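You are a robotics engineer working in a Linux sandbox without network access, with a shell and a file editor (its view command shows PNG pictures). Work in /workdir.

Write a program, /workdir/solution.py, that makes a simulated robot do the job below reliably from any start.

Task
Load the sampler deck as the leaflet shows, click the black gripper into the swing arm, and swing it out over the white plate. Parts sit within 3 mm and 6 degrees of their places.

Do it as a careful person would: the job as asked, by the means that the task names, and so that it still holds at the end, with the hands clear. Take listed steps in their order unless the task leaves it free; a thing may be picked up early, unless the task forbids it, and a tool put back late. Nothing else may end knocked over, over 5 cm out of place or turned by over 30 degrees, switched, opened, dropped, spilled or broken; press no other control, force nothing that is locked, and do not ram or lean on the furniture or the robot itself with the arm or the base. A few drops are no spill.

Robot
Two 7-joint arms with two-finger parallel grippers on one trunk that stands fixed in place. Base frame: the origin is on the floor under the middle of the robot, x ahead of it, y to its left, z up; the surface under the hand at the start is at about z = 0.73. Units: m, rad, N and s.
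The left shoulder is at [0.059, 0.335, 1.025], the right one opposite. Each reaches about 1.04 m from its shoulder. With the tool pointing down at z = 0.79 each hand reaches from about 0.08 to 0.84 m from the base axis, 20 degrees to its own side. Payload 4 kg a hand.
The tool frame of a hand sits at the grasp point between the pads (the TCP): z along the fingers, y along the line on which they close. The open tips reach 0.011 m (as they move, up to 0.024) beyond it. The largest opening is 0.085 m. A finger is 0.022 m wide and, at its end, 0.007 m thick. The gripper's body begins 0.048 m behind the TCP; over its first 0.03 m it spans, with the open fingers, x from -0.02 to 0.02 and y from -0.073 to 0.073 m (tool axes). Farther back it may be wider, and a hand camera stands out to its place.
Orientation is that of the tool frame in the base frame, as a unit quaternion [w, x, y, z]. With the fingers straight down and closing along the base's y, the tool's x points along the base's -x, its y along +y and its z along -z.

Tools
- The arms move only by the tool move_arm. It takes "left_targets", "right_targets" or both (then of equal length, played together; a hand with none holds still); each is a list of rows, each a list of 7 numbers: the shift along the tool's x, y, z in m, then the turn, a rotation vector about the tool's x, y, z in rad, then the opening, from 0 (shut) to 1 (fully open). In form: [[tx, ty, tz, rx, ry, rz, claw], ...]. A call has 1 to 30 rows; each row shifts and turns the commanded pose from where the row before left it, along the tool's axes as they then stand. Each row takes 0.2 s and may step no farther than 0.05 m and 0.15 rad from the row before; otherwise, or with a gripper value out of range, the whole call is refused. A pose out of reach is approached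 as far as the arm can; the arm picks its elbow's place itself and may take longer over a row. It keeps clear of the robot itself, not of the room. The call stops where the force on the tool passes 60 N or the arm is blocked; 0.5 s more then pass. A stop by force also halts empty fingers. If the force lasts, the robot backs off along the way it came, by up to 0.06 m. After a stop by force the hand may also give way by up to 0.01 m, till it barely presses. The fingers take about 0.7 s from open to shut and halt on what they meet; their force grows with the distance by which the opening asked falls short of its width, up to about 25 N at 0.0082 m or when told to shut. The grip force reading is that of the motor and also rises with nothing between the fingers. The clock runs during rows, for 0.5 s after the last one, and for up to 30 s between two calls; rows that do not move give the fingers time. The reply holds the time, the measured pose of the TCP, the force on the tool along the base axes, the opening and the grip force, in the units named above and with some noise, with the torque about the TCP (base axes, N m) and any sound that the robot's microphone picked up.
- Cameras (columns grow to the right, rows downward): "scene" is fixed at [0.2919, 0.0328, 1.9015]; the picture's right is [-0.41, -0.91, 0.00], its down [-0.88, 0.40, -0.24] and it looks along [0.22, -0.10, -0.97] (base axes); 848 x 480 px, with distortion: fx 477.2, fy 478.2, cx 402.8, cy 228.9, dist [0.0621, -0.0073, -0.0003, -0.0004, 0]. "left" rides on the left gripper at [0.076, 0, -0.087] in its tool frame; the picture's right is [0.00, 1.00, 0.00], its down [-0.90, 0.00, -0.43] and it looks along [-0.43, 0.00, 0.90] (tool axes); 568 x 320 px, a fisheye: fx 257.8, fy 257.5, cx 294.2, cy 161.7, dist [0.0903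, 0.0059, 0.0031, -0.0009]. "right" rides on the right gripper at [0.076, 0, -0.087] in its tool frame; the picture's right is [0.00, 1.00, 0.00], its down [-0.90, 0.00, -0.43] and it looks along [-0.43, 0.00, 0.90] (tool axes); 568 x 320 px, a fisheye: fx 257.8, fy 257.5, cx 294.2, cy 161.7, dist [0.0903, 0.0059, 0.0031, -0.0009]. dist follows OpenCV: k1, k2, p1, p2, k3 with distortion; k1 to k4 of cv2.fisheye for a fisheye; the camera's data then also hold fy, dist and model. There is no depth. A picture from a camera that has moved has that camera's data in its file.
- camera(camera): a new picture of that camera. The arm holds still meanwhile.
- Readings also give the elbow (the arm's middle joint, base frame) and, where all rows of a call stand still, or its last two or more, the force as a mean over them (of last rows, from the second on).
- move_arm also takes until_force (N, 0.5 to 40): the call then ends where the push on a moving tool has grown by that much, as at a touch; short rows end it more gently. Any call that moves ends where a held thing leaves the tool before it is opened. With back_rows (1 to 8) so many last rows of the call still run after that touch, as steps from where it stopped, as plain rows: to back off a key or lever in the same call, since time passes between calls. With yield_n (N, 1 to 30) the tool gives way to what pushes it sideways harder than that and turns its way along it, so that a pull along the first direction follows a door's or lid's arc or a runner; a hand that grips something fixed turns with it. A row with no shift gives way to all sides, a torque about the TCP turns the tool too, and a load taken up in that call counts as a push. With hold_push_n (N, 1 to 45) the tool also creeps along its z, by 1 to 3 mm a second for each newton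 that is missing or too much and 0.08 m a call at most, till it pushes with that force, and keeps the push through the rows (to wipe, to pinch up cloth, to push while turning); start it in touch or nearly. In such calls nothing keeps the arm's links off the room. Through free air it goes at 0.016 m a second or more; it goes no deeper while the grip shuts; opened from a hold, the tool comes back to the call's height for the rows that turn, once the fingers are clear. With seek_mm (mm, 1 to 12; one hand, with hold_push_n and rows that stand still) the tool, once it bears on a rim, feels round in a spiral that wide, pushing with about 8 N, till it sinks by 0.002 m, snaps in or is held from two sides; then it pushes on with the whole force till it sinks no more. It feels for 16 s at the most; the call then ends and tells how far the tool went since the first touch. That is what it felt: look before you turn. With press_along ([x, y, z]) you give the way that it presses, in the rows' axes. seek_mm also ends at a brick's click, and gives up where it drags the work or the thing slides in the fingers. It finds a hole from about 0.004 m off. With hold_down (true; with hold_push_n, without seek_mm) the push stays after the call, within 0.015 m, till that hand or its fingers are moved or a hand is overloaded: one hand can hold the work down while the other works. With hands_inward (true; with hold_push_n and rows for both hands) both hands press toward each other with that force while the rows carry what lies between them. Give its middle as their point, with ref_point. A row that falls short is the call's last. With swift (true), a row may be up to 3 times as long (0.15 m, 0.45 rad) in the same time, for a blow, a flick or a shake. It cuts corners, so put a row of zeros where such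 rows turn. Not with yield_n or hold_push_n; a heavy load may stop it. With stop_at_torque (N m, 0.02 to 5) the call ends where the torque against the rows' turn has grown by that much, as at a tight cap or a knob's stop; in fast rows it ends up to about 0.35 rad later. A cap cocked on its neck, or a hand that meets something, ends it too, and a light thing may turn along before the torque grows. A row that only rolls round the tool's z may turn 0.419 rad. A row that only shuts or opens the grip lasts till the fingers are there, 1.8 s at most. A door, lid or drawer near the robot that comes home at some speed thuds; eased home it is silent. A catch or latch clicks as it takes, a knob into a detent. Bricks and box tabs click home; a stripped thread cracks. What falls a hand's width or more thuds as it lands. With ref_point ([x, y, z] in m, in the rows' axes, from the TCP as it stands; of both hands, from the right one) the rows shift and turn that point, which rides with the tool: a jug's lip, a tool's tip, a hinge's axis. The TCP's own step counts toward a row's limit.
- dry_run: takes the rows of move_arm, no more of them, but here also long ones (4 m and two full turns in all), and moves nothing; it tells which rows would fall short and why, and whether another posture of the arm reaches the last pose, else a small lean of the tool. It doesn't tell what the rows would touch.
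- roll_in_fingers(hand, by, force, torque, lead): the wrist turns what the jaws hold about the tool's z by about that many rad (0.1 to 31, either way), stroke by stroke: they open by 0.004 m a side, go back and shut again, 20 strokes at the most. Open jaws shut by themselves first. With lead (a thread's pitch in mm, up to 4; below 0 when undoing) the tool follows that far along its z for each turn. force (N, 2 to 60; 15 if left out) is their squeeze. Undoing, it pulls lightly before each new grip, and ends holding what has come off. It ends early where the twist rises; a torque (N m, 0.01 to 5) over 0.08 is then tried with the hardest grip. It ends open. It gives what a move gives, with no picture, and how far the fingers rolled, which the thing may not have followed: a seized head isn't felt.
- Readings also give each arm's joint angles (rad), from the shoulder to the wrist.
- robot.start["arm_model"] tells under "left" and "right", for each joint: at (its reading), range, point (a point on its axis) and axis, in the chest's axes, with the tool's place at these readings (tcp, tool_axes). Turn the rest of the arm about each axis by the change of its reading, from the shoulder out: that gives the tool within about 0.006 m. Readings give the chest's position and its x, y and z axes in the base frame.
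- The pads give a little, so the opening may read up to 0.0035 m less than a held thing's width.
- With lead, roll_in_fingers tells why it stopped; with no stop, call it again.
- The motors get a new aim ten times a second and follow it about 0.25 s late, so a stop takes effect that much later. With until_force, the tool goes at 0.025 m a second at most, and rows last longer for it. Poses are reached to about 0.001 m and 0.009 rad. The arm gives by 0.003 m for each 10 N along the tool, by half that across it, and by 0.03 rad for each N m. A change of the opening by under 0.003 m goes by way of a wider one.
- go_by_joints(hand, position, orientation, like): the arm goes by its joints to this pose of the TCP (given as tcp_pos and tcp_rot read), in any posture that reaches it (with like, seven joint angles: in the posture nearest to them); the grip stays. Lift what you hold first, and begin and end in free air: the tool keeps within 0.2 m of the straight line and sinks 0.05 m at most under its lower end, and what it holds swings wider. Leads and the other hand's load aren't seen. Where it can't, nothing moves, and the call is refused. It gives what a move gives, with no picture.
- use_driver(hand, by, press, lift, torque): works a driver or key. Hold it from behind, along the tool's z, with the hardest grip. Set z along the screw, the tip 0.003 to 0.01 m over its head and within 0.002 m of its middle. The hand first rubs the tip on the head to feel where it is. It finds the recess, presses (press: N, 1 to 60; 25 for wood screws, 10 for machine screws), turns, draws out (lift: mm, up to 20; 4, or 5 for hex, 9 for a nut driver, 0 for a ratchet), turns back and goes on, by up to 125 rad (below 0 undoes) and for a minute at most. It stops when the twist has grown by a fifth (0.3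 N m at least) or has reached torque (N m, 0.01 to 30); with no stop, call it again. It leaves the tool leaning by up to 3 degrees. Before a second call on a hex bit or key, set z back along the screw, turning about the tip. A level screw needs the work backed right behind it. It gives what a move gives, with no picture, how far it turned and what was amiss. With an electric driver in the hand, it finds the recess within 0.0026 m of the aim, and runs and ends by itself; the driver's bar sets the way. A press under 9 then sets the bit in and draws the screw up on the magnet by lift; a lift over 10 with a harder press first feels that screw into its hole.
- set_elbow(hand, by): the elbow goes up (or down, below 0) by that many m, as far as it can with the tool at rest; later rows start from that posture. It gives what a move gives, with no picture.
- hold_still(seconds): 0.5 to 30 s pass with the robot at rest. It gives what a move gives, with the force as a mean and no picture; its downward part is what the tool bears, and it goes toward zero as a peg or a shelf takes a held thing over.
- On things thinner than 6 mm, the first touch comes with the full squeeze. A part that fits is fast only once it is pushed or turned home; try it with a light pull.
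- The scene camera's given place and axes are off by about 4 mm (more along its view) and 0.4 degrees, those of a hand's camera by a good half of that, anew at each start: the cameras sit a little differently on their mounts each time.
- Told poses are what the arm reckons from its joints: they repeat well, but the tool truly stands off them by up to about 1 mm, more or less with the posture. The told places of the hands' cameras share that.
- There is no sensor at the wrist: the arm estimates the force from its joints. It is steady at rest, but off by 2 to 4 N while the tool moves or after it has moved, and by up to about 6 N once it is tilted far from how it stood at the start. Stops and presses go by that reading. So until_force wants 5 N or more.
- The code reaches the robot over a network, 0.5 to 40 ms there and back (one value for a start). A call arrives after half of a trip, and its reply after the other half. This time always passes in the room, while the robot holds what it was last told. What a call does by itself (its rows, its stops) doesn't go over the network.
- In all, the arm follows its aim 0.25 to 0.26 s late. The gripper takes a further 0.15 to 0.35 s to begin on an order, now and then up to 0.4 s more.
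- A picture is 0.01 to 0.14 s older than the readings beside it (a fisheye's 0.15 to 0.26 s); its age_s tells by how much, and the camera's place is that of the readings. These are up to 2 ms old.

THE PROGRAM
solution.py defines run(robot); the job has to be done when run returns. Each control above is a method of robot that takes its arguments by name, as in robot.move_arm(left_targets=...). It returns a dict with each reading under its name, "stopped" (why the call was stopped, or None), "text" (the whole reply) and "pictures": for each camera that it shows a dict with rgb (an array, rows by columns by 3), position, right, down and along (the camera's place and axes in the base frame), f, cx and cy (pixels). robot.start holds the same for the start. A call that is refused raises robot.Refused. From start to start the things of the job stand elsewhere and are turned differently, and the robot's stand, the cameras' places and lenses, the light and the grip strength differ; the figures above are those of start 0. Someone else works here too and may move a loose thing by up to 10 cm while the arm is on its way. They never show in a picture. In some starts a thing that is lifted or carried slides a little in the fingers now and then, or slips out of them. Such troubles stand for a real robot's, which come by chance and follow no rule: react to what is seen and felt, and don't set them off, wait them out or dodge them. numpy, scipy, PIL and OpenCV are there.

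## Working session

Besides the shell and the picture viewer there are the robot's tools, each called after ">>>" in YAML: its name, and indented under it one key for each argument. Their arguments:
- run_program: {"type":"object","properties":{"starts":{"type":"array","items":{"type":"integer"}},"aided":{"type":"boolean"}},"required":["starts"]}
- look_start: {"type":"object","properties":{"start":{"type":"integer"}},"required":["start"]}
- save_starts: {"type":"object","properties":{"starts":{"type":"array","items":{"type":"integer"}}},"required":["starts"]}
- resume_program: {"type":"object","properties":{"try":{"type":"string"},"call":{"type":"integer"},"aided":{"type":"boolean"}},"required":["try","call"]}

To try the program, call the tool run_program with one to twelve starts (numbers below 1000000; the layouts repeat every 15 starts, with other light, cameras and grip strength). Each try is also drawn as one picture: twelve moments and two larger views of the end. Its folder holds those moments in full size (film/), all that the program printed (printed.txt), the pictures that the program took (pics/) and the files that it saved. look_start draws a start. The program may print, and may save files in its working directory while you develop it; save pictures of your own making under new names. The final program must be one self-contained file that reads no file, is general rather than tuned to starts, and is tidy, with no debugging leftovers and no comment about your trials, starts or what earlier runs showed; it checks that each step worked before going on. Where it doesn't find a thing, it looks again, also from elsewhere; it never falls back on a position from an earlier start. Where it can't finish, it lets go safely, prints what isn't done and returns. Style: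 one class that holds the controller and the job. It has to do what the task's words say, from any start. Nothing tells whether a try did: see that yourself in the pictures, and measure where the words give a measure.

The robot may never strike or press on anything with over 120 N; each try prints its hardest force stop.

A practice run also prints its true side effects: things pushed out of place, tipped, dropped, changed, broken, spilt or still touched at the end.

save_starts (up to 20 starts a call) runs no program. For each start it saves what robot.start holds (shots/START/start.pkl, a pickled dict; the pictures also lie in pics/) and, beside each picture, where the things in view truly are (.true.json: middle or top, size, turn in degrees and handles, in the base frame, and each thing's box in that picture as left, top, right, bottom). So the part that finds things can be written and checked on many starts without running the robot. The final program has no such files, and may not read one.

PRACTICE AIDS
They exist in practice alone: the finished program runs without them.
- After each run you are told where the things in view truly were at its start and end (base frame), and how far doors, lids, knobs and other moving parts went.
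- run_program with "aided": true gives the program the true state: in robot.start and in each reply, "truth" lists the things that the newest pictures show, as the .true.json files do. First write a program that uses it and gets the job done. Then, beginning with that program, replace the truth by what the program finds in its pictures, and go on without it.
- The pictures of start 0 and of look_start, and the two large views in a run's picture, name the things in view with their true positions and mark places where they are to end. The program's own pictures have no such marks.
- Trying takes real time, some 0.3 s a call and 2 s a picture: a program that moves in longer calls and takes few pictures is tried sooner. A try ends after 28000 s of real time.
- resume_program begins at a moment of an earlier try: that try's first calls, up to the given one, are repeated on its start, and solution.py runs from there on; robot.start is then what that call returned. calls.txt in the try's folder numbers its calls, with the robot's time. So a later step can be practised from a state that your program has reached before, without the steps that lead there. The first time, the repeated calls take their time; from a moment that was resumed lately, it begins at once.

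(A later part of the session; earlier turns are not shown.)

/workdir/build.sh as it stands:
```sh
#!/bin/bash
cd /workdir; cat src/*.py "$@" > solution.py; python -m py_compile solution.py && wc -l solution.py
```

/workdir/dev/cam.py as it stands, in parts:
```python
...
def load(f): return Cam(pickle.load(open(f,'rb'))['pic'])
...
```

>>> run_program:
  starts: [71,72,73,74,75,76,77,78]
  aided: true

```text
start 71: the program ran to its end; ended at 528 s after 265 calls; force stops 0; side effects: none; picture: runs/032_start71/film.png
truly, at the start (base frame, m): tip rack middle [0.623, 0.186, 0.757], turned -41.0 degrees; tube block middle [0.491, 0.152, 0.745], turned -87.0 degrees; blue trough middle [0.291, -0.05, 0.751], turned 1.0 degrees; orange trough middle [0.551, 0.321, 0.751], turned -99.0 degrees; assay plate middle [0.393, -0.173, 0.739], turned -6.0 degrees; plate cover middle [0.567, -0.372, 0.741], turned -96.0 degrees; dye vial middle [0.871, -0.453, 0.761], turned -68.0 degrees; waste cup middle [0.746, -0.532, 0.757], turned 160.0 degrees; red cryo tube middle [0.813, 0.17, 0.762], turned 152.0 degrees; yellow cryo tube middle [0.708, -0.101, 0.762], turned -106.0 degrees; green cryo tube middle [0.806, 0.248, 0.762], turned -3.0 degrees; purple cryo tube middle [0.714, -0.051, 0.762], turned -123.0 degrees; plate gripper middle [0.646, -0.46, 0.782], turned -94.0 degrees; swing arm middle [0.655, -0.25, 0.849], turned to 0.0 degrees (shut 0.0, open 90.0); roller middle [0.495, -0.551, 0.742], turned -90.0 degrees; cryo tube stand middle [0.74, 0.175, 0.742], turned -90.0 degrees
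truly, at the end (base frame, m): tip rack middle [0.545, 0.025, 0.769], turned 90.0 degrees; tube block middle [0.545, -0.044, 0.757], turned -90.0 degrees; blue trough middle [0.545, -0.1, 0.763], turned -90.0 degrees; orange trough middle [0.545, -0.152, 0.763], turned -90.0 degrees; assay plate middle [0.545, -0.224, 0.751], turned -90.0 degrees; plate cover middle [0.545, -0.224, 0.763], turned -90.0 degrees; dye vial middle [0.647, -0.07, 0.773], turned -23.0 degrees; waste cup middle [0.647, 0.014, 0.77], turned -95.0 degrees; red cryo tube middle [0.505, -0.044, 0.778], turned 167.0 degrees; yellow cryo tube middle [0.531, -0.044, 0.778], turned -106.0 degrees; green cryo tube middle [0.559, -0.044, 0.778], turned -3.0 degrees; purple cryo tube middle [0.586, -0.043, 0.778], turned 132.0 degrees; plate gripper middle [0.56, -0.225, 0.832], turned 0.0 degrees; roller middle [0.495, -0.551, 0.742], turned -90.0 degrees; roller middle [0.495, -0.593, 0.742], turned -90.0 degrees; green fitting middle [0.398, 0.48, 0.736], turned 0.0 degrees
truly, parts that move: swing arm turns from 0 (shut) to 90 (open) degrees: 0 at the start, 0 to 90 on the way, 90 at the end
The deck is loaded and the gripper is swung out over the plate.

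start 72: the program ran to its end; ended at 545 s after 285 calls; force stops 0; side effects: none; picture: runs/032_start72/film.png
truly, at the start (base frame, m): tip rack middle [0.37, 0.151, 0.757], turned 28.0 degrees; tube block middle [0.363, -0.05, 0.745], turned 38.0 degrees; blue trough middle [0.558, 0.055, 0.751], turned -93.0 degrees; orange trough middle [0.54, 0.221, 0.751], turned -108.0 degrees; assay plate middle [0.39, -0.263, 0.739], turned 110.0 degrees; plate cover middle [0.635, -0.412, 0.741], turned -97.0 degrees; dye vial middle [0.728, -0.292, 0.761], turned 32.0 degrees; waste cup middle [0.755, -0.524, 0.757], turned 32.0 degrees; red cryo tube middle [0.648, 0.221, 0.762], turned -179.0 degrees; yellow cryo tube middle [0.721, 0.269, 0.762], turned 141.0 degrees; green cryo tube middle [0.464, 0.111, 0.762], turned 174.0 degrees; purple cryo tube middle [0.681, 0.084, 0.762], turned 138.0 degrees; plate gripper middle [0.597, -0.518, 0.782], turned -139.0 degrees; swing arm middle [0.655, -0.3, 0.849], turned to 0.0 degrees (shut 0.0, open 90.0); roller middle [0.495, -0.601, 0.742], turned -90.0 degrees
truly, at the end (base frame, m): tip rack middle [0.545, -0.025, 0.769], turned 90.0 degrees; tube block middle [0.545, -0.094, 0.757], turned 90.0 degrees; blue trough middle [0.545, -0.15, 0.763], turned -90.0 degrees; orange trough middle [0.545, -0.201, 0.763], turned -90.0 degrees; assay plate middle [0.546, -0.275, 0.751], turned -90.0 degrees; plate cover middle [0.546, -0.274, 0.763], turned -90.0 degrees; dye vial middle [0.647, -0.12, 0.773], turned 47.0 degrees; waste cup middle [0.648, -0.035, 0.77], turned 17.0 degrees; red cryo tube middle [0.504, -0.094, 0.778], turned -44.0 degrees; yellow cryo tube middle [0.531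, -0.094, 0.778], turned 111.0 degrees; green cryo tube middle [0.558, -0.093, 0.778], turned 115.0 degrees; purple cryo tube middle [0.585, -0.094, 0.778], turned 108.0 degrees; plate gripper middle [0.56, -0.275, 0.832], turned 0.0 degrees; roller middle [0.495, -0.601, 0.742], turned -90.0 degrees; roller middle [0.495, -0.643, 0.742], turned -90.0 degrees; green fitting middle [0.398, 0.43, 0.736], turned 0.0 degrees
truly, parts that move: swing arm turns from 0 (shut) to 90 (open) degrees: 0 at the start, 0 to 90 on the way, 90 at the end
The deck is loaded and the gripper is swung out over the plate.

start 73: the program ran to its end; ended at 577 s after 300 calls; force stops 0; side effects: none; picture: runs/032_start73/film.png
truly, at the start (base frame, m): tip rack middle [0.417, 0.267, 0.757], turned -141.0 degrees; tube block middle [0.373, -0.079, 0.745], turned -36.0 degrees; blue trough middle [0.393, 0.139, 0.751], turned 125.0 degrees; orange trough middle [0.742, 0.365, 0.751], turned 57.0 degrees; assay plate middle [0.386, -0.344, 0.739], turned 100.0 degrees; plate cover middle [0.568, -0.386, 0.741], turned -107.0 degrees; dye vial middle [0.552, -0.294, 0.761], turned -40.0 degrees; waste cup middle [0.835, -0.378, 0.757], turned -91.0 degrees; red cryo tube middle [0.594, 0.242, 0.762], turned 149.0 degrees; yellow cryo tube middle [0.545, 0.278, 0.762], turned 96.0 degrees; green cryo tube middle [0.55, 0.169, 0.762], turned 162.0 degrees; purple cryo tube middle [0.856, 0.217, 0.762], turned -124.0 degrees; plate gripper middle [0.46, -0.211, 0.782], turned 49.0 degrees; swing arm middle [0.655, -0.2, 0.849], turned to 0.0 degrees (shut 0.0, open 90.0); cryo tube stand middle [0.74, 0.225, 0.742], turned -90.0 degrees; green fitting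 middle [0.398, 0.53, 0.736], turned 0.0 degrees
truly, at the end (base frame, m): tip rack middle [0.545, 0.075, 0.769], turned -90.0 degrees; tube block middle [0.545, 0.006, 0.757], turned -90.0 degrees; blue trough middle [0.545, -0.05, 0.763], turned -90.0 degrees; orange trough middle [0.545, -0.102, 0.763], turned 90.0 degrees; assay plate middle [0.545, -0.175, 0.751], turned -90.0 degrees; plate cover middle [0.545, -0.174, 0.763], turned -90.0 degrees; dye vial middle [0.647, -0.021, 0.773], turned 20.0 degrees; waste cup middle [0.647, 0.065, 0.77], turned -91.0 degrees; red cryo tube middle [0.505, 0.006, 0.778], turned 150.0 degrees; yellow cryo tube middle [0.532, 0.006, 0.778], turned 98.0 degrees; green cryo tube middle [0.558, 0.007, 0.778], turned 162.0 degrees; purple cryo tube middle [0.585, 0.006, 0.778], turned 131.0 degrees; plate gripper middle [0.56, -0.175, 0.832], turned 0.0 degrees; green fitting middle [0.398, 0.53, 0.736], turned 0.0 degrees; blue fitting middle [0.361, 0.518, 0.736], turned 0.0 degrees; roller middle [0.495, -0.543, 0.742], turned -90.0 degrees
truly, parts that move: swing arm turns from 0 (shut) to 90 (open) degrees: 0 at the start, 0 to 90 on the way, 90 at the end
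The deck is loaded and the gripper is swung out over the plate.

start 74: the program ran to its end; ended at 484 s after 246 calls; force stops 0; side effects: none; picture: runs/032_start74/film.png
truly, at the start (base frame, m): tip rack middle [0.543, 0.124, 0.757], turned 95.0 degrees; tube block middle [0.373, 0.007, 0.745], turned -169.0 degrees; blue trough middle [0.632, 0.287, 0.751], turned -122.0 degrees; orange trough middle [0.363, 0.232, 0.751], turned 74.0 degrees; assay plate middle [0.528, -0.501, 0.739], turned -137.0 degrees; plate cover middle [0.591, -0.39, 0.741], turned -86.0 degrees; dye vial middle [0.717, -0.313, 0.761], turned 160.0 degrees; waste cup middle [0.715, -0.496, 0.757], turned -168.0 degrees; red cryo tube middle [0.3, 0.031, 0.762], turned 140.0 degrees; yellow cryo tube middle [0.629, 0.15, 0.762], turned 3.0 degrees; green cryo tube middle [0.516, 0.222, 0.762], turned 167.0 degrees; purple cryo tube middle [0.439, -0.06, 0.762], turned -172.0 degrees; plate gripper middle [0.383, -0.147, 0.782], turned 109.0 degrees; swing arm middle [0.655, -0.3, 0.849], turned to 0.0 degrees (shut 0.0, open 90.0); blue fitting middle [0.361, 0.418, 0.736], turned 0.0 degrees; green fitting middle [0.398, 0.43, 0.736], turned 0.0 degrees
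truly, at the end (base frame, m): tip rack middle [0.545, -0.025, 0.769], turned 90.0 degrees; tube block middle [0.545, -0.094, 0.757], turned 90.0 degrees; blue trough middle [0.545, -0.15, 0.763], turned -90.0 degrees; orange trough middle [0.545, -0.202, 0.763], turned -90.0 degrees; assay plate middle [0.545, -0.275, 0.751], turned -90.0 degrees; plate cover middle [0.544, -0.275, 0.763], turned -90.0 degrees; dye vial middle [0.647, -0.12, 0.773], turned 175.0 degrees; waste cup middle [0.647, -0.036, 0.77], turned -78.0 degrees; red cryo tube middle [0.505, -0.094, 0.778], turned -145.0 degrees; yellow cryo tube middle [0.531, -0.094, 0.778], turned 3.0 degrees; green cryo tube middle [0.559, -0.094, 0.778], turned -88.0 degrees; purple cryo tube middle [0.586, -0.094, 0.778], turned 82.0 degrees; plate gripper middle [0.56, -0.275, 0.832], turned 1.0 degrees; roller middle [0.495, -0.601, 0.742], turned -90.0 degrees; roller middle [0.495, -0.643, 0.742], turned -90.0 degrees; green fitting middle [0.398, 0.43, 0.736], turned 0.0 degrees
truly, parts that move: swing arm turns from 0 (shut) to 90 (open) degrees: 0 at the start, 0 to 90 on the way, 90 at the end
The deck is loaded and the gripper is swung out over the plate.

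start 75: the program ran to its end; ended at 536 s after 277 calls; force stops 0; side effects: none; picture: runs/032_start75/film.png
truly, at the start (base frame, m): tip rack middle [0.479, 0.198, 0.757], turned 39.0 degrees; tube block middle [0.406, -0.036, 0.745], turned -43.0 degrees; blue trough middle [0.559, 0.398, 0.751], turned -135.0 degrees; orange trough middle [0.64, 0.258, 0.751], turned -64.0 degrees; assay plate middle [0.498, -0.441, 0.739], turned -98.0 degrees; plate cover middle [0.681, -0.322, 0.741], turned -118.0 degrees; dye vial middle [0.721, -0.433, 0.761], turned 23.0 degrees; waste cup middle [0.928, -0.39, 0.757], turned 35.0 degrees; red cryo tube middle [0.885, 0.189, 0.762], turned 45.0 degrees; yellow cryo tube middle [0.837, 0.199, 0.762], turned 163.0 degrees; green cryo tube middle [0.629, 0.152, 0.762], turned -175.0 degrees; purple cryo tube middle [0.669, 0.18, 0.762], turned 117.0 degrees; plate gripper middle [0.463, -0.205, 0.782], turned 50.0 degrees; swing arm middle [0.705, -0.2, 0.849], turned to 0.0 degrees (shut 0.0, open 90.0); roller middle [0.545, -0.501, 0.742], turned -90.0 degrees; roller middle [0.545, -0.543, 0.742], turned -90.0 degrees
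truly, at the end (base frame, m): tip rack middle [0.595, 0.075, 0.769], turned 90.0 degrees; tube block middle [0.595, 0.006, 0.757], turned 90.0 degrees; blue trough middle [0.595, -0.05, 0.763], turned 90.0 degrees; orange trough middle [0.595, -0.102, 0.763], turned -90.0 degrees; assay plate middle [0.595, -0.175, 0.751], turned -90.0 degrees; plate cover middle [0.596, -0.175, 0.763], turned -90.0 degrees; dye vial middle [0.697, -0.02, 0.773], turned 53.0 degrees; waste cup middle [0.697, 0.065, 0.77], turned 20.0 degrees; red cryo tube middle [0.555, 0.006, 0.778], turned 57.0 degrees; yellow cryo tube middle [0.582, 0.006, 0.778], turned 177.0 degrees; green cryo tube middle [0.608, 0.006, 0.778], turned -77.0 degrees; purple cryo tube middle [0.636, 0.007, 0.778], turned -18.0 degrees; plate gripper middle [0.61, -0.175, 0.832], turned 0.0 degrees; blue fitting middle [0.411, 0.518, 0.736], turned 0.0 degrees; yellow fitting middle [0.374, 0.53, 0.736], turned 0.0 degrees; green fitting middle [0.448, 0.53, 0.736], turned 0.0 degrees
truly, parts that move: swing arm turns from 0 (shut) to 90 (open) degrees: 0 at the start, 0 to 90 on the way, 90 at the end
The deck is loaded and the gripper is swung out over the plate.

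start 76: the program ran to its end; ended at 505 s after 252 calls; force stops 0; side effects: none; picture: runs/032_start76/film.png
truly, at the start (base frame, m): tip rack middle [0.568, 0.345, 0.757], turned -164.0 degrees; tube block middle [0.638, 0.2, 0.745], turned 90.0 degrees; blue trough middle [0.66, 0.336, 0.751], turned -174.0 degrees; orange trough middle [0.391, 0.046, 0.751], turned 6.0 degrees; assay plate middle [0.667, -0.288, 0.739], turned -89.0 degrees; plate cover middle [0.428, -0.356, 0.741], turned 142.0 degrees; dye vial middle [0.445, -0.114, 0.761], turned 0.0 degrees; waste cup middle [0.785, -0.314, 0.757], turned -101.0 degrees; red cryo tube middle [0.732, 0.382, 0.762], turned 159.0 degrees; yellow cryo tube middle [0.829, 0.223, 0.762], turned -14.0 degrees; green cryo tube middle [0.716, -0.073, 0.762], turned 163.0 degrees; purple cryo tube middle [0.716, 0.091, 0.762], turned -14.0 degrees; plate gripper middle [0.349, -0.14, 0.782], turned -140.0 degrees; swing arm middle [0.655, -0.15, 0.849], turned to 0.0 degrees (shut 0.0, open 90.0); cryo tube stand middle [0.74, 0.275, 0.742], turned -90.0 degrees; yellow fitting middle [0.324, 0.58, 0.736], turned 0.0 degrees
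truly, at the end (base frame, m): tip rack middle [0.545, 0.125, 0.769], turned -90.0 degrees; tube block middle [0.545, 0.056, 0.757], turned 90.0 degrees; blue trough middle [0.545, 0.0, 0.763], turned -90.0 degrees; orange trough middle [0.545, -0.052, 0.763], turned 90.0 degrees; assay plate middle [0.545, -0.125, 0.751], turned -90.0 degrees; plate cover middle [0.546, -0.126, 0.763], turned -90.0 degrees; dye vial middle [0.648, 0.03, 0.773], turned -136.0 degrees; waste cup middle [0.647, 0.115, 0.77], turned -71.0 degrees; red cryo tube middle [0.505, 0.055, 0.778], turned 159.0 degrees; yellow cryo tube middle [0.532, 0.055, 0.778], turned 31.0 degrees; green cryo tube middle [0.559, 0.056, 0.778], turned 163.0 degrees; purple cryo tube middle [0.586, 0.056, 0.778], turned -89.0 degrees; plate gripper middle [0.56, -0.125, 0.832], turned 0.0 degrees; green fitting middle [0.398, 0.58, 0.736], turned 0.0 degrees; blue fitting middle [0.361, 0.568, 0.736], turned 0.0 degrees; roller middle [0.495, -0.535, 0.742], turned -90.0 degrees
truly, parts that move: swing arm turns from 0 (shut) to 90 (open) degrees: 0 at the start, 0 to 90 on the way, 90 at the end
The deck is loaded and the gripper is swung out over the plate.

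start 77: the program ran to its end; ended at 488 s after 245 calls; force stops 0; side effects: none; picture: runs/032_start77/film.png
truly, at the start (base frame, m): tip rack middle [0.372, -0.025, 0.757], turned -58.0 degrees; tube block middle [0.45, 0.284, 0.745], turned -14.0 degrees; blue trough middle [0.624, 0.201, 0.751], turned 94.0 degrees; orange trough middle [0.359, 0.107, 0.751], turned 99.0 degrees; assay plate middle [0.569, -0.402, 0.739], turned -155.0 degrees; plate cover middle [0.718, -0.366, 0.741], turned 117.0 degrees; dye vial middle [0.601, -0.27, 0.761], turned -124.0 degrees; waste cup middle [0.878, -0.356, 0.757], turned -150.0 degrees; red cryo tube middle [0.619, 0.264, 0.762], turned -170.0 degrees; yellow cryo tube middle [0.669, 0.288, 0.762], turned 115.0 degrees; green cryo tube middle [0.797, 0.356, 0.762], turned -89.0 degrees; purple cryo tube middle [0.447, 0.149, 0.762], turned 66.0 degrees; plate gripper middle [0.468, -0.243, 0.782], turned -142.0 degrees; swing arm middle [0.655, -0.2, 0.849], turned to 0.0 degrees (shut 0.0, open 90.0); cryo tube stand middle [0.74, 0.225, 0.742], turned -90.0 degrees
truly, at the end (base frame, m): tip rack middle [0.545, 0.075, 0.769], turned -90.0 degrees; tube block middle [0.545, 0.006, 0.757], turned 90.0 degrees; blue trough middle [0.545, -0.05, 0.763], turned -90.0 degrees; orange trough middle [0.545, -0.102, 0.763], turned 90.0 degrees; assay plate middle [0.545, -0.175, 0.751], turned -90.0 degrees; plate cover middle [0.545, -0.174, 0.763], turned 90.0 degrees; dye vial middle [0.646, -0.02, 0.773], turned -139.0 degrees; waste cup middle [0.647, 0.065, 0.77], turned -75.0 degrees; red cryo tube middle [0.506, 0.006, 0.778], turned -169.0 degrees; yellow cryo tube middle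 [0.532, 0.007, 0.778], turned 115.0 degrees; green cryo tube middle [0.559, 0.006, 0.778], turned -89.0 degrees; purple cryo tube middle [0.586, 0.006, 0.778], turned 66.0 degrees; plate gripper middle [0.56, -0.175, 0.832], turned 0.0 degrees; green fitting middle [0.398, 0.53, 0.736], turned 0.0 degrees; blue fitting middle [0.361, 0.518, 0.736], turned 0.0 degrees; roller middle [0.495, -0.543, 0.742], turned -90.0 degrees
truly, parts that move: swing arm turns from 0 (shut) to 90 (open) degrees: 0 at the start, 0 to 90 on the way, 90 at the end
The deck is loaded and the gripper is swung out over the plate.

start 78: the program ran to its end; ended at 529 s after 269 calls; force stops 0; side effects: none; picture: runs/032_start78/film.png
truly, at the start (base frame, m): tip rack middle [0.593, 0.283, 0.757], turned 85.0 degrees; tube block middle [0.65, 0.162, 0.745], turned 85.0 degrees; blue trough middle [0.429, 0.201, 0.751], turned 178.0 degrees; orange trough middle [0.699, 0.284, 0.751], turned -148.0 degrees; assay plate middle [0.632, -0.296, 0.739], turned -106.0 degrees; plate cover middle [0.822, -0.362, 0.741], turned -64.0 degrees; dye vial middle [0.645, -0.416, 0.761], turned -13.0 degrees; waste cup middle [0.836, -0.457, 0.757], turned 95.0 degrees; red cryo tube middle [0.457, 0.34, 0.762], turned 52.0 degrees; yellow cryo tube middle [0.93, 0.173, 0.762], turned -180.0 degrees; green cryo tube middle [0.435, 0.094, 0.762], turned 50.0 degrees; purple cryo tube middle [0.51, 0.319, 0.762], turned 100.0 degrees; plate gripper middle [0.428, -0.053, 0.782], turned -101.0 degrees; swing arm middle [0.705, -0.2, 0.849], turned to 0.0 degrees (shut 0.0, open 90.0); blue fitting middle [0.411, 0.518, 0.736], turned 0.0 degrees; green fitting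 middle [0.448, 0.53, 0.736], turned 0.0 degrees
truly, at the end (base frame, m): tip rack middle [0.595, 0.075, 0.769], turned 90.0 degrees; tube block middle [0.595, 0.006, 0.757], turned 90.0 degrees; blue trough middle [0.595, -0.05, 0.763], turned -90.0 degrees; orange trough middle [0.595, -0.102, 0.763], turned 90.0 degrees; assay plate middle [0.595, -0.174, 0.751], turned -90.0 degrees; plate cover middle [0.596, -0.174, 0.763], turned -90.0 degrees; dye vial middle [0.696, -0.02, 0.773], turned 108.0 degrees; waste cup middle [0.697, 0.065, 0.77], turned -173.0 degrees; red cryo tube middle [0.555, 0.006, 0.778], turned 172.0 degrees; yellow cryo tube middle [0.582, 0.006, 0.778], turned -179.0 degrees; green cryo tube middle [0.609, 0.006, 0.778], turned 141.0 degrees; purple cryo tube middle [0.636, 0.005, 0.778], turned 55.0 degrees; plate gripper middle [0.61, -0.175, 0.832], turned 0.0 degrees; blue fitting middle [0.411, 0.518, 0.736], turned 0.0 degrees; green fitting middle [0.448, 0.53, 0.736], turned 0.0 degrees; yellow fitting middle [0.374, 0.53, 0.736], turned 0.0 degrees
truly, parts that move: swing arm turns from 0 (shut) to 90 (open) degrees: 0 at the start, 0 to 90 on the way, 90 at the end
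The deck is loaded and the gripper is swung out over the plate.
```

```bash
cd /workdir; for d in runs/032_*; do echo $d; grep -E 'astray|GAVE|STRAY|SETBACK|Trace|RELAY|STOP|thud' $d/log.txt | cut -c1-200; done
```

```text
runs/032_start71
[88 169s] note orange trough SETBACK it is not where it was
[96 183s] astray orange trough m 0.83 [606.9, 280.6, 729.0] up 1.00 TRUE-est [1, 1, 0] tilt 0
runs/032_start72
[189 364s] ===== plate cover right w 0.008 turn 0 RELAY lean 20 cost 5.1 [24.0, 24.0]
[196 384s] note plate cover SETBACK the grip has the wrong width
[204 399s] astray plate cover m 0.57 [688.8, -440.0, 729.4] up 1.00 TRUE-est [-1, 0, 1] tilt 0
runs/032_start73
[100 186s] note tip rack SETBACK it is not where it was
[108 199s] astray tip rack m 0.73 [416.6, 207.7, 730.0] up 1.00 TRUE-est [-1, 0, 0] tilt 0
[220 414s] note plate cover SETBACK it jams
[238 453s] astray plate cover m 0.45 [347.5, -1.5, 729.4] up 1.00 TRUE-est [0, 0, 1] tilt 0
runs/032_start74
runs/032_start75
[89 172s] note orange trough SETBACK the fingers met something
[98 188s] astray orange trough m 0.77 [679.1, 305.8, 729.0] up 1.00 TRUE-est [0, 0, 0] tilt 0
[206 389s]     STOP stopped in row 10 (right hand): the held thing left the tool; the commanded pose is now the measured one
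[206 393s] note plate cover SETBACK the way was barred
[214 409s] astray plate cover m 0.53 [693.6, -332.5, 729.4] up 1.00 TRUE-est [0, 0, 1] tilt 0
runs/032_start76
runs/032_start77
runs/032_start78
[28 55s] note waste cup SETBACK it is not where it was
[36 70s] astray waste cup m 0.74 [766.9, -448.4, 730.0] up 1.00 TRUE-est [0, -1, 1] tilt 0
[150 283s] ===== yellow tube left w 0.018 turn 0 RELAY lean 46 cost 5.8 [34.0, 34.0]
```

View /workdir/runs/032_start73/film.png

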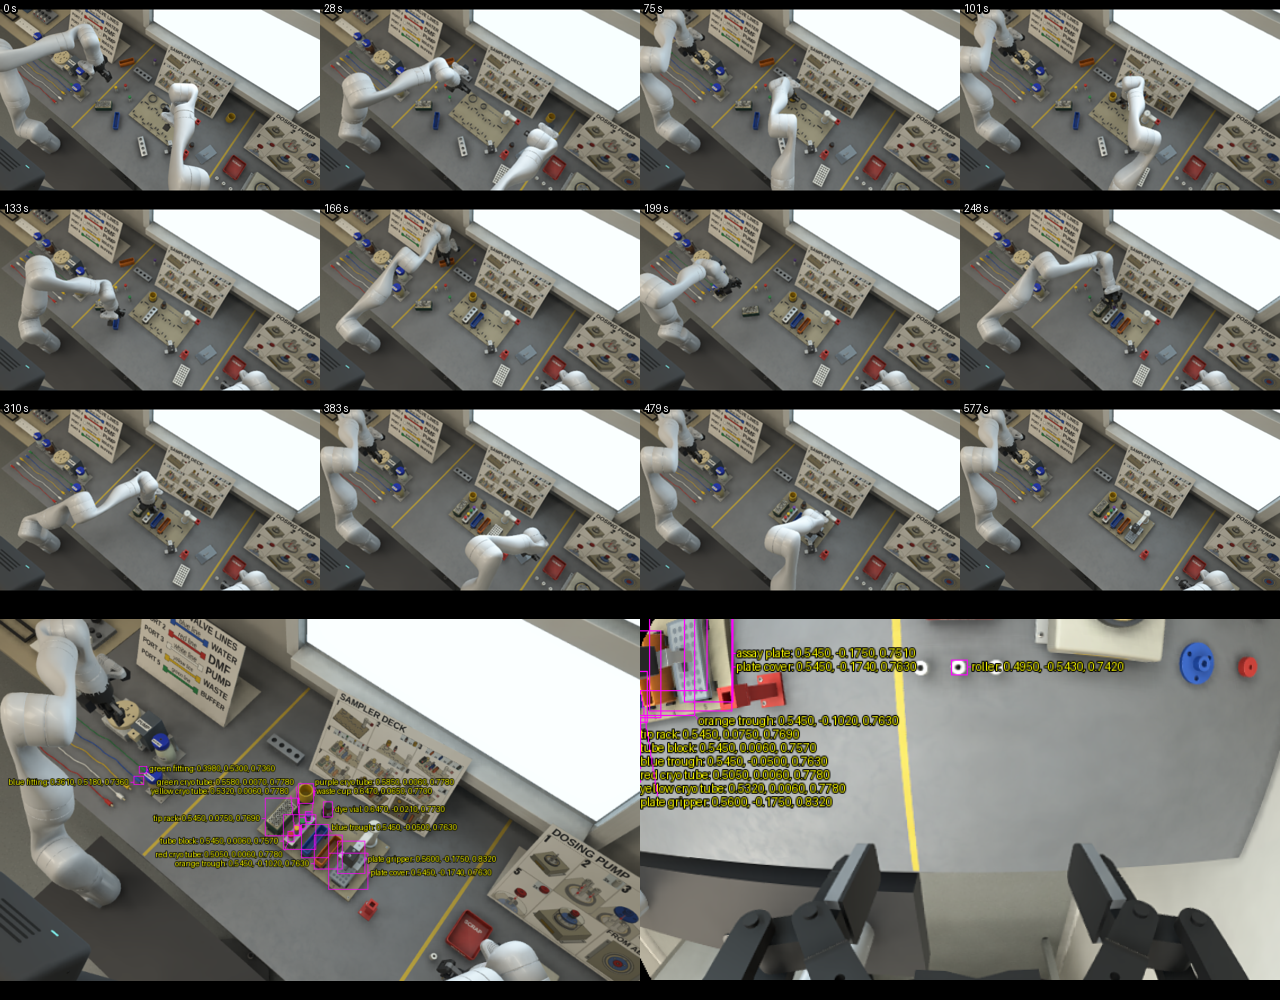

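```bash
cd /workdir && awk '/===== plate cover/{f=1} f' runs/032_start73/log.txt | head -50 | cut -c1-190; echo; awk '/===== plate cover/{f=1} f' runs/032_start72/log.txt | head -12 | cut -c1-190; ls v data | head -60
```

```text
[195 374s] ===== plate cover right w 0.008 turn 0 final lean 10 cost 4.0 [24.0, 24.0]
[199 384s] take  v65 [-1.4, -0.3, 0.0] [0.0, 0.0, 0.0] agr 0.54 m 0.52 n93 TRUE-est [0, 0, 0] tilt 0
[202 391s] grip F[2.4, 1.5, 0.4] op0.0081 g41.0
[203 391s] held  v66 [-1.2, 0.1, -0.0] [0.0, 0.2, -0.0] agr 0.66 m 0.47 n64 TRUE-est [1, -1, 0] tilt 0
[206 398s] held  v67 [-0.6, 0.2, 3.9] [-0.0, 0.0, 0.1] agr 0.76 m 0.64 n64 TRUE-est [1, -1, -1] tilt 0
[206 398s] align [-0.4, -0.1, 2.0, -1.1, 5.5, 5.6] reg [1.2, 0.8, 1.5] [-0.2, 0.3, -0.0]
[209 403s] seat [1.3, 0.7, 3.4, -0.9, 2.4, 2.2] F[1.2, 1.3, 0.2] op0.0081 g41.3
[211 404s] held  v68 [-0.0, 0.2, 0.2] [-0.0, -0.0, -0.0] agr 0.45 m 0.43 n65 TRUE-est [0, -1, -2] tilt 4
[211 404s] note above seat 0.0035458793371258013
[214 407s] held  v69 [-0.1, 0.1, 0.1] [-0.0, -0.0, 0.0] agr 0.58 m 0.55 n65 TRUE-est [1, -1, -2] tilt 4
[214 407s] align [-1.5, -0.3, -1.3, -3.1, 0.1, 7.5] reg [1.4, 0.9, 1.6] [-0.2, 0.3, -0.0]
[217 412s] seat [0.1, 0.3, 3.0, -4.9, 1.9, -0.2] F[0.7, 1.0, -0.5] op0.0081 g41.3
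[219 413s] held  v70 [0.1, 0.1, 0.1] [-0.0, -0.0, -0.0] agr 0.61 m 0.57 n65 TRUE-est [1, 0, -3] tilt 4
[219 413s] note above seat 0.003143942132038391
[220 414s] note plate cover SETBACK it jams
[223 426s] held  v71 [1.3, 0.2, -0.5] [-0.0, -4.9, 0.0] agr 0.69 m 0.66 n64 TRUE-est [2, -1, -2] tilt 5
[223 426s] align [3.2, 0.2, -0.1, -0.4, -61.0, 56.8] reg [-1.2, 0.2, 0.7] [0.2, 0.1, -0.0]
[225 428s] held  v72 [0.1, 0.1, -0.0] [-0.0, -0.0, -0.0] agr 0.68 m 0.65 n64 TRUE-est [1, -1, -1] tilt 0
[225 428s] align [0.3, -0.5, -0.3, -5.2, 1.1, 2.9] reg [-1.0, 0.1, 0.5] [0.2, 0.0, 0.1]
[228 433s] seat [0.4, 0.3, -1.0, -3.8, 3.0, 0.9] F[-0.6, 1.9, 5.4] op0.0081 g40.7
[238 453s] astray plate cover m 0.45 [347.5, -1.5, 729.4] up 1.00 TRUE-est [0, 0, 1] tilt 0
[238 453s] ===== plate cover right w 0.008 turn 0 final lean 10 cost 4.0 [24.0, 24.0]
[241 463s] take  v76 [0.7, 0.3, 0.0] [0.0, 0.0, 0.0] agr 0.56 m 0.54 n93 TRUE-est [-1, 0, 1] tilt 0
[244 469s] grip F[0.8, 0.7, 1.3] op0.0081 g41.3
[245 469s] held  v77 [0.4, 0.9, -0.1] [-0.0, 0.0, -0.0] agr 0.80 m 0.72 n65 TRUE-est [1, 0, -1] tilt 0
[249 480s] held  v78 [-1.8, 0.0, 10.8] [0.0, 0.0, -0.1] agr 0.60 m 0.38 n67 TRUE-est [2, -1, -5] tilt 1
[249 480s] align [-1.7, -1.4, 9.2, -4.7, 2.7, 1.6] reg [1.2, 0.8, 1.9] [-0.2, 0.3, -0.0]
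[251 481s] held  v79 [-0.1, 0.2, -0.2] [-0.0, -0.0, -0.0] agr 0.60 m 0.42 n66 TRUE-est [2, -1, -5] tilt 1
[251 481s] align [0.5, 0.6, 0.8, 3.9, -6.2, -2.2] reg [1.2, 0.8, 1.4] [-0.2, 0.2, -0.1]
[254 486s] seat [0.9, -0.9, 0.5, -3.9, -1.7, 2.2] F[1.6, 0.2, 1.1] op0.0081 g41.0
[257 491s] inspect plate cov v80 [-1.1, 0.6, -0.3] [-0.2, 0.4, -0.3] agr 0.79 m 0.56 n96 TRUE-est [-1, 0, 0] tilt 0
[263 501s] inspect waste cup v83 [0.2, 0.7, 0.4] [0.6, -0.1, -0.0] agr 0.87 m 0.87 n158 TRUE-est [-1, 0, 0] tilt 0
[263 501s] inspect dye vial v83 [0.5, -0.1, 0.2] [0.3, -0.0, -0.0] agr 0.72 m 0.68 n138 TRUE-est [-1, -1, 0] tilt 0
[263 501s] inspect tube bloc v83 [-0.2, -0.3, -0.4] [-1.5, 0.1, -0.3] agr 0.76 m 0.76 n292 TRUE-est [0, 0, 0] tilt 0
[263 501s] inspect blue trou v83 [0.5, 0.2, 0.0] [-0.1, -0.1, 0.3] agr 0.72 m 0.71 n450 TRUE-est [-1, 0, -1] tilt 0
[263 501s] inspect orange tr v83 [-0.1, -0.7, 0.1] [-0.5, -0.2, -0.0] agr 0.71 m 0.70 n450 TRUE-est [0, 1, -1] tilt 0
[263 501s] inspect tip rack v83 [-0.2, 0.7, 0.1] [0.6, -0.0, 0.0] agr 0.78 m 0.78 n1193 TRUE-est [0, 0, 0] tilt 0
[263 501s] inspect purple tu v83 [0.1, 0.1, -0.7] [-0.2, -0.6, 0.0] agr 0.76 m 0.76 n142 TRUE-est [-1, 0, -1] tilt 0
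[263 501s] inspect green tub v83 [0.5, 0.7, -0.5] [0.1, -0.3, -0.0] agr 0.80 m 0.80 n140 TRUE-est [-1, 0, -1] tilt 0
[263 501s] inspect yellow tu v83 [0.1, 0.5, -0.5] [0.8, 0.2, 0.0] agr 0.72 m 0.72 n143 TRUE-est [0, 0, -1] tilt 0
[263 501s] inspect red tube v83 [0.4, 0.1, -0.5] [0.0, -0.0, 0.0] agr 0.85 m 0.85 n143 TRUE-est [0, -1, -1] tilt 0
[263 501s] inspect assay pla v83 [-0.6, 0.1, -0.2] [0.0, 0.2, -0.1] agr 0.76 m 0.76 n1113 TRUE-est [0, 0, 0] tilt 0
[263 501s] inspect plate cov v83 [0.2, 0.6, -0.8] [0.8, 0.1, -0.1] agr 0.63 m 0.44 n370 TRUE-est [0, 0, 1] tilt 0
[263 501s] ===== black gripper right w 0.034 turn 0 final lean -10 cost 1.1 [50.0, 50.0]
[265 505s] take  v84 [-0.9, 0.1, 0.0] [0.0, 0.0, -0.1] agr 0.82 m 0.82 n181 TRUE-est [0, 0, 0] tilt 0
[268 512s] grip F[2.5, -0.3, -1.1] op0.0341 g40.7
[269 512s] held  v85 [-0.3, 0.4, 0.9] [0.2, -0.3, -0.1] agr 0.77 m 0.77 n145 TRUE-est [1, 0, 0] tilt 0
[272 517s] held  v86 [0.6, -0.0, 4.4] [-0.0, -0.0, 0.0] agr 0.69 m 0.69 n150 TRUE-est [0, -1, 0] tilt 0
[272 517s] align [-0.6, 0.7, 3.4, -2.3, 0.1, -4.4] reg [0.7, -0.5, 0.6] [0.1, 0.2, 0.0]
[275 520s]     HEARD snap

[189 364s] ===== plate cover right w 0.008 turn 0 RELAY lean 20 cost 5.1 [24.0, 24.0]
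[193 378s] take  v62 [-0.8, 0.1, 0.0] [0.0, 0.0, 0.6] agr 0.62 m 0.60 n88 TRUE-est [0, 0, 0] tilt 0
[196 384s] grip F[-1.6, 0.6, 0.0] op0.0 g22.6
[196 384s] note plate cover SETBACK the grip has the wrong width
[204 399s] astray plate cover m 0.57 [688.8, -440.0, 729.4] up 1.00 TRUE-est [-1, 0, 1] tilt 0
[204 399s] ===== plate cover right w 0.032 turn 90 final lean -0 cost 3.7 [48.0, 48.0]
[206 405s] take  v66 [0.1, 0.9, 0.0] [0.0, 0.0, -0.2] agr 0.62 m 0.44 n128 TRUE-est [-1, -1, 1] tilt 0
[209 411s] grip F[-0.7, 0.8, 3.0] op0.0321 g28.9
[210 411s] held  v67 [-0.5, -0.0, 0.2] [0.0, 0.2, -0.2] agr 0.60 m 0.57 n94 TRUE-est [1, 0, 0] tilt 0
[213 418s] held  v68 [0.3, 0.4, -0.1] [-0.1, 0.0, -0.0] agr 0.62 m 0.58 n95 TRUE-est [1, 0, -1] tilt 0
[213 418s] align [-0.3, 1.8, -1.0, 4.5, -2.2, -7.3] reg [0.7, -1.0, 0.6] [0.2, 0.0, -0.1]
[216 422s] seat [0.0, -0.5, 5.2, -3.1, -6.3, 4.5] F[-1.8, 0.0, 0.4] op0.0321 g28.7
data:
0
1
10
11
12
13
14
2
3
4
5
6
7
8
9

v:
a.png
b.png
c.png
m1.png
m2.png
s0.png
s1.png
```

```bash
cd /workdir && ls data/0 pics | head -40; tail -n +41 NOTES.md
```

```text
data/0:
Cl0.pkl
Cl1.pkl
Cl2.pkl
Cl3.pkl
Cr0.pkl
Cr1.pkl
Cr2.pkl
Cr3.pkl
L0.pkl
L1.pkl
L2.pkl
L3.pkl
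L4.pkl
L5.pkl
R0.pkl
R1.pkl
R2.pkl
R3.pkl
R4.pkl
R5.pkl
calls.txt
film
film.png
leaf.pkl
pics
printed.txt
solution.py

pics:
```

```bash
cd /workdir && python - <<'E'
import pickle,cv2,numpy as np
d=pickle.load(open('data/0/leaf.pkl','rb'))
print(type(d), list(d.keys())[:20] if hasattr(d,'keys') else None)
p=d['pictures'] if 'pictures' in d else d
if 'rgb' not in p: p=list(p.values())[0]
im=np.asarray(p['rgb'],np.uint8); print(im.shape)
cv2.imwrite('v/a.png',cv2.resize(im[...,::-1],None,fx=2.5,fy=2.5,interpolation=cv2.INTER_CUBIC))
E
```

```text
<class 'dict'> ['pic', 'hand', 'truth', 'r']
(320, 568, 3)
```

View /workdir/v/a.png

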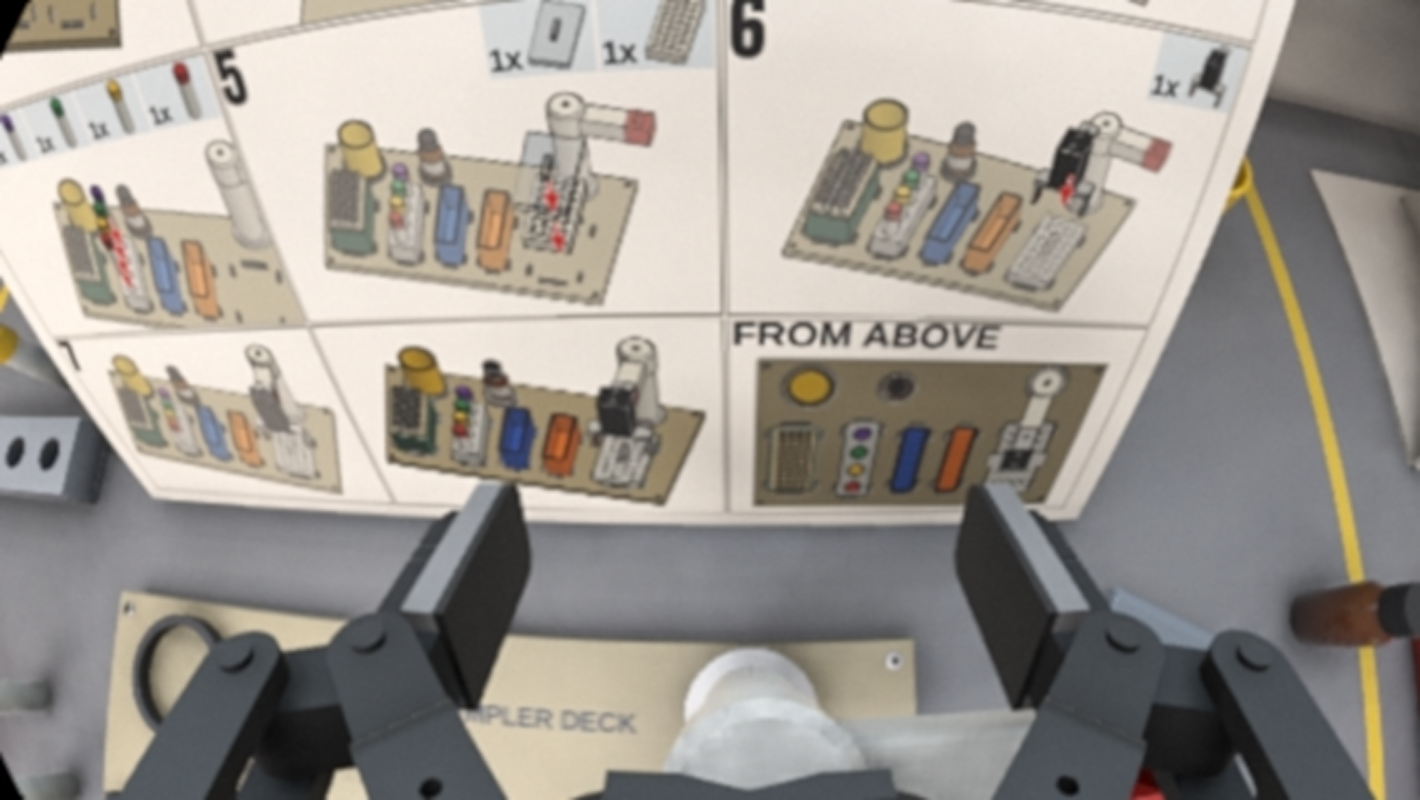

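```bash
cd /workdir && cp solution.py dev/sol_032.py && echo "CHANCE=0.45; SPAN=(0.45,0.97)" > /tmp/r.py; ./build.sh dev/hooks.py dev/drop.py /tmp/r.py
```

```text
1847 solution.py
```

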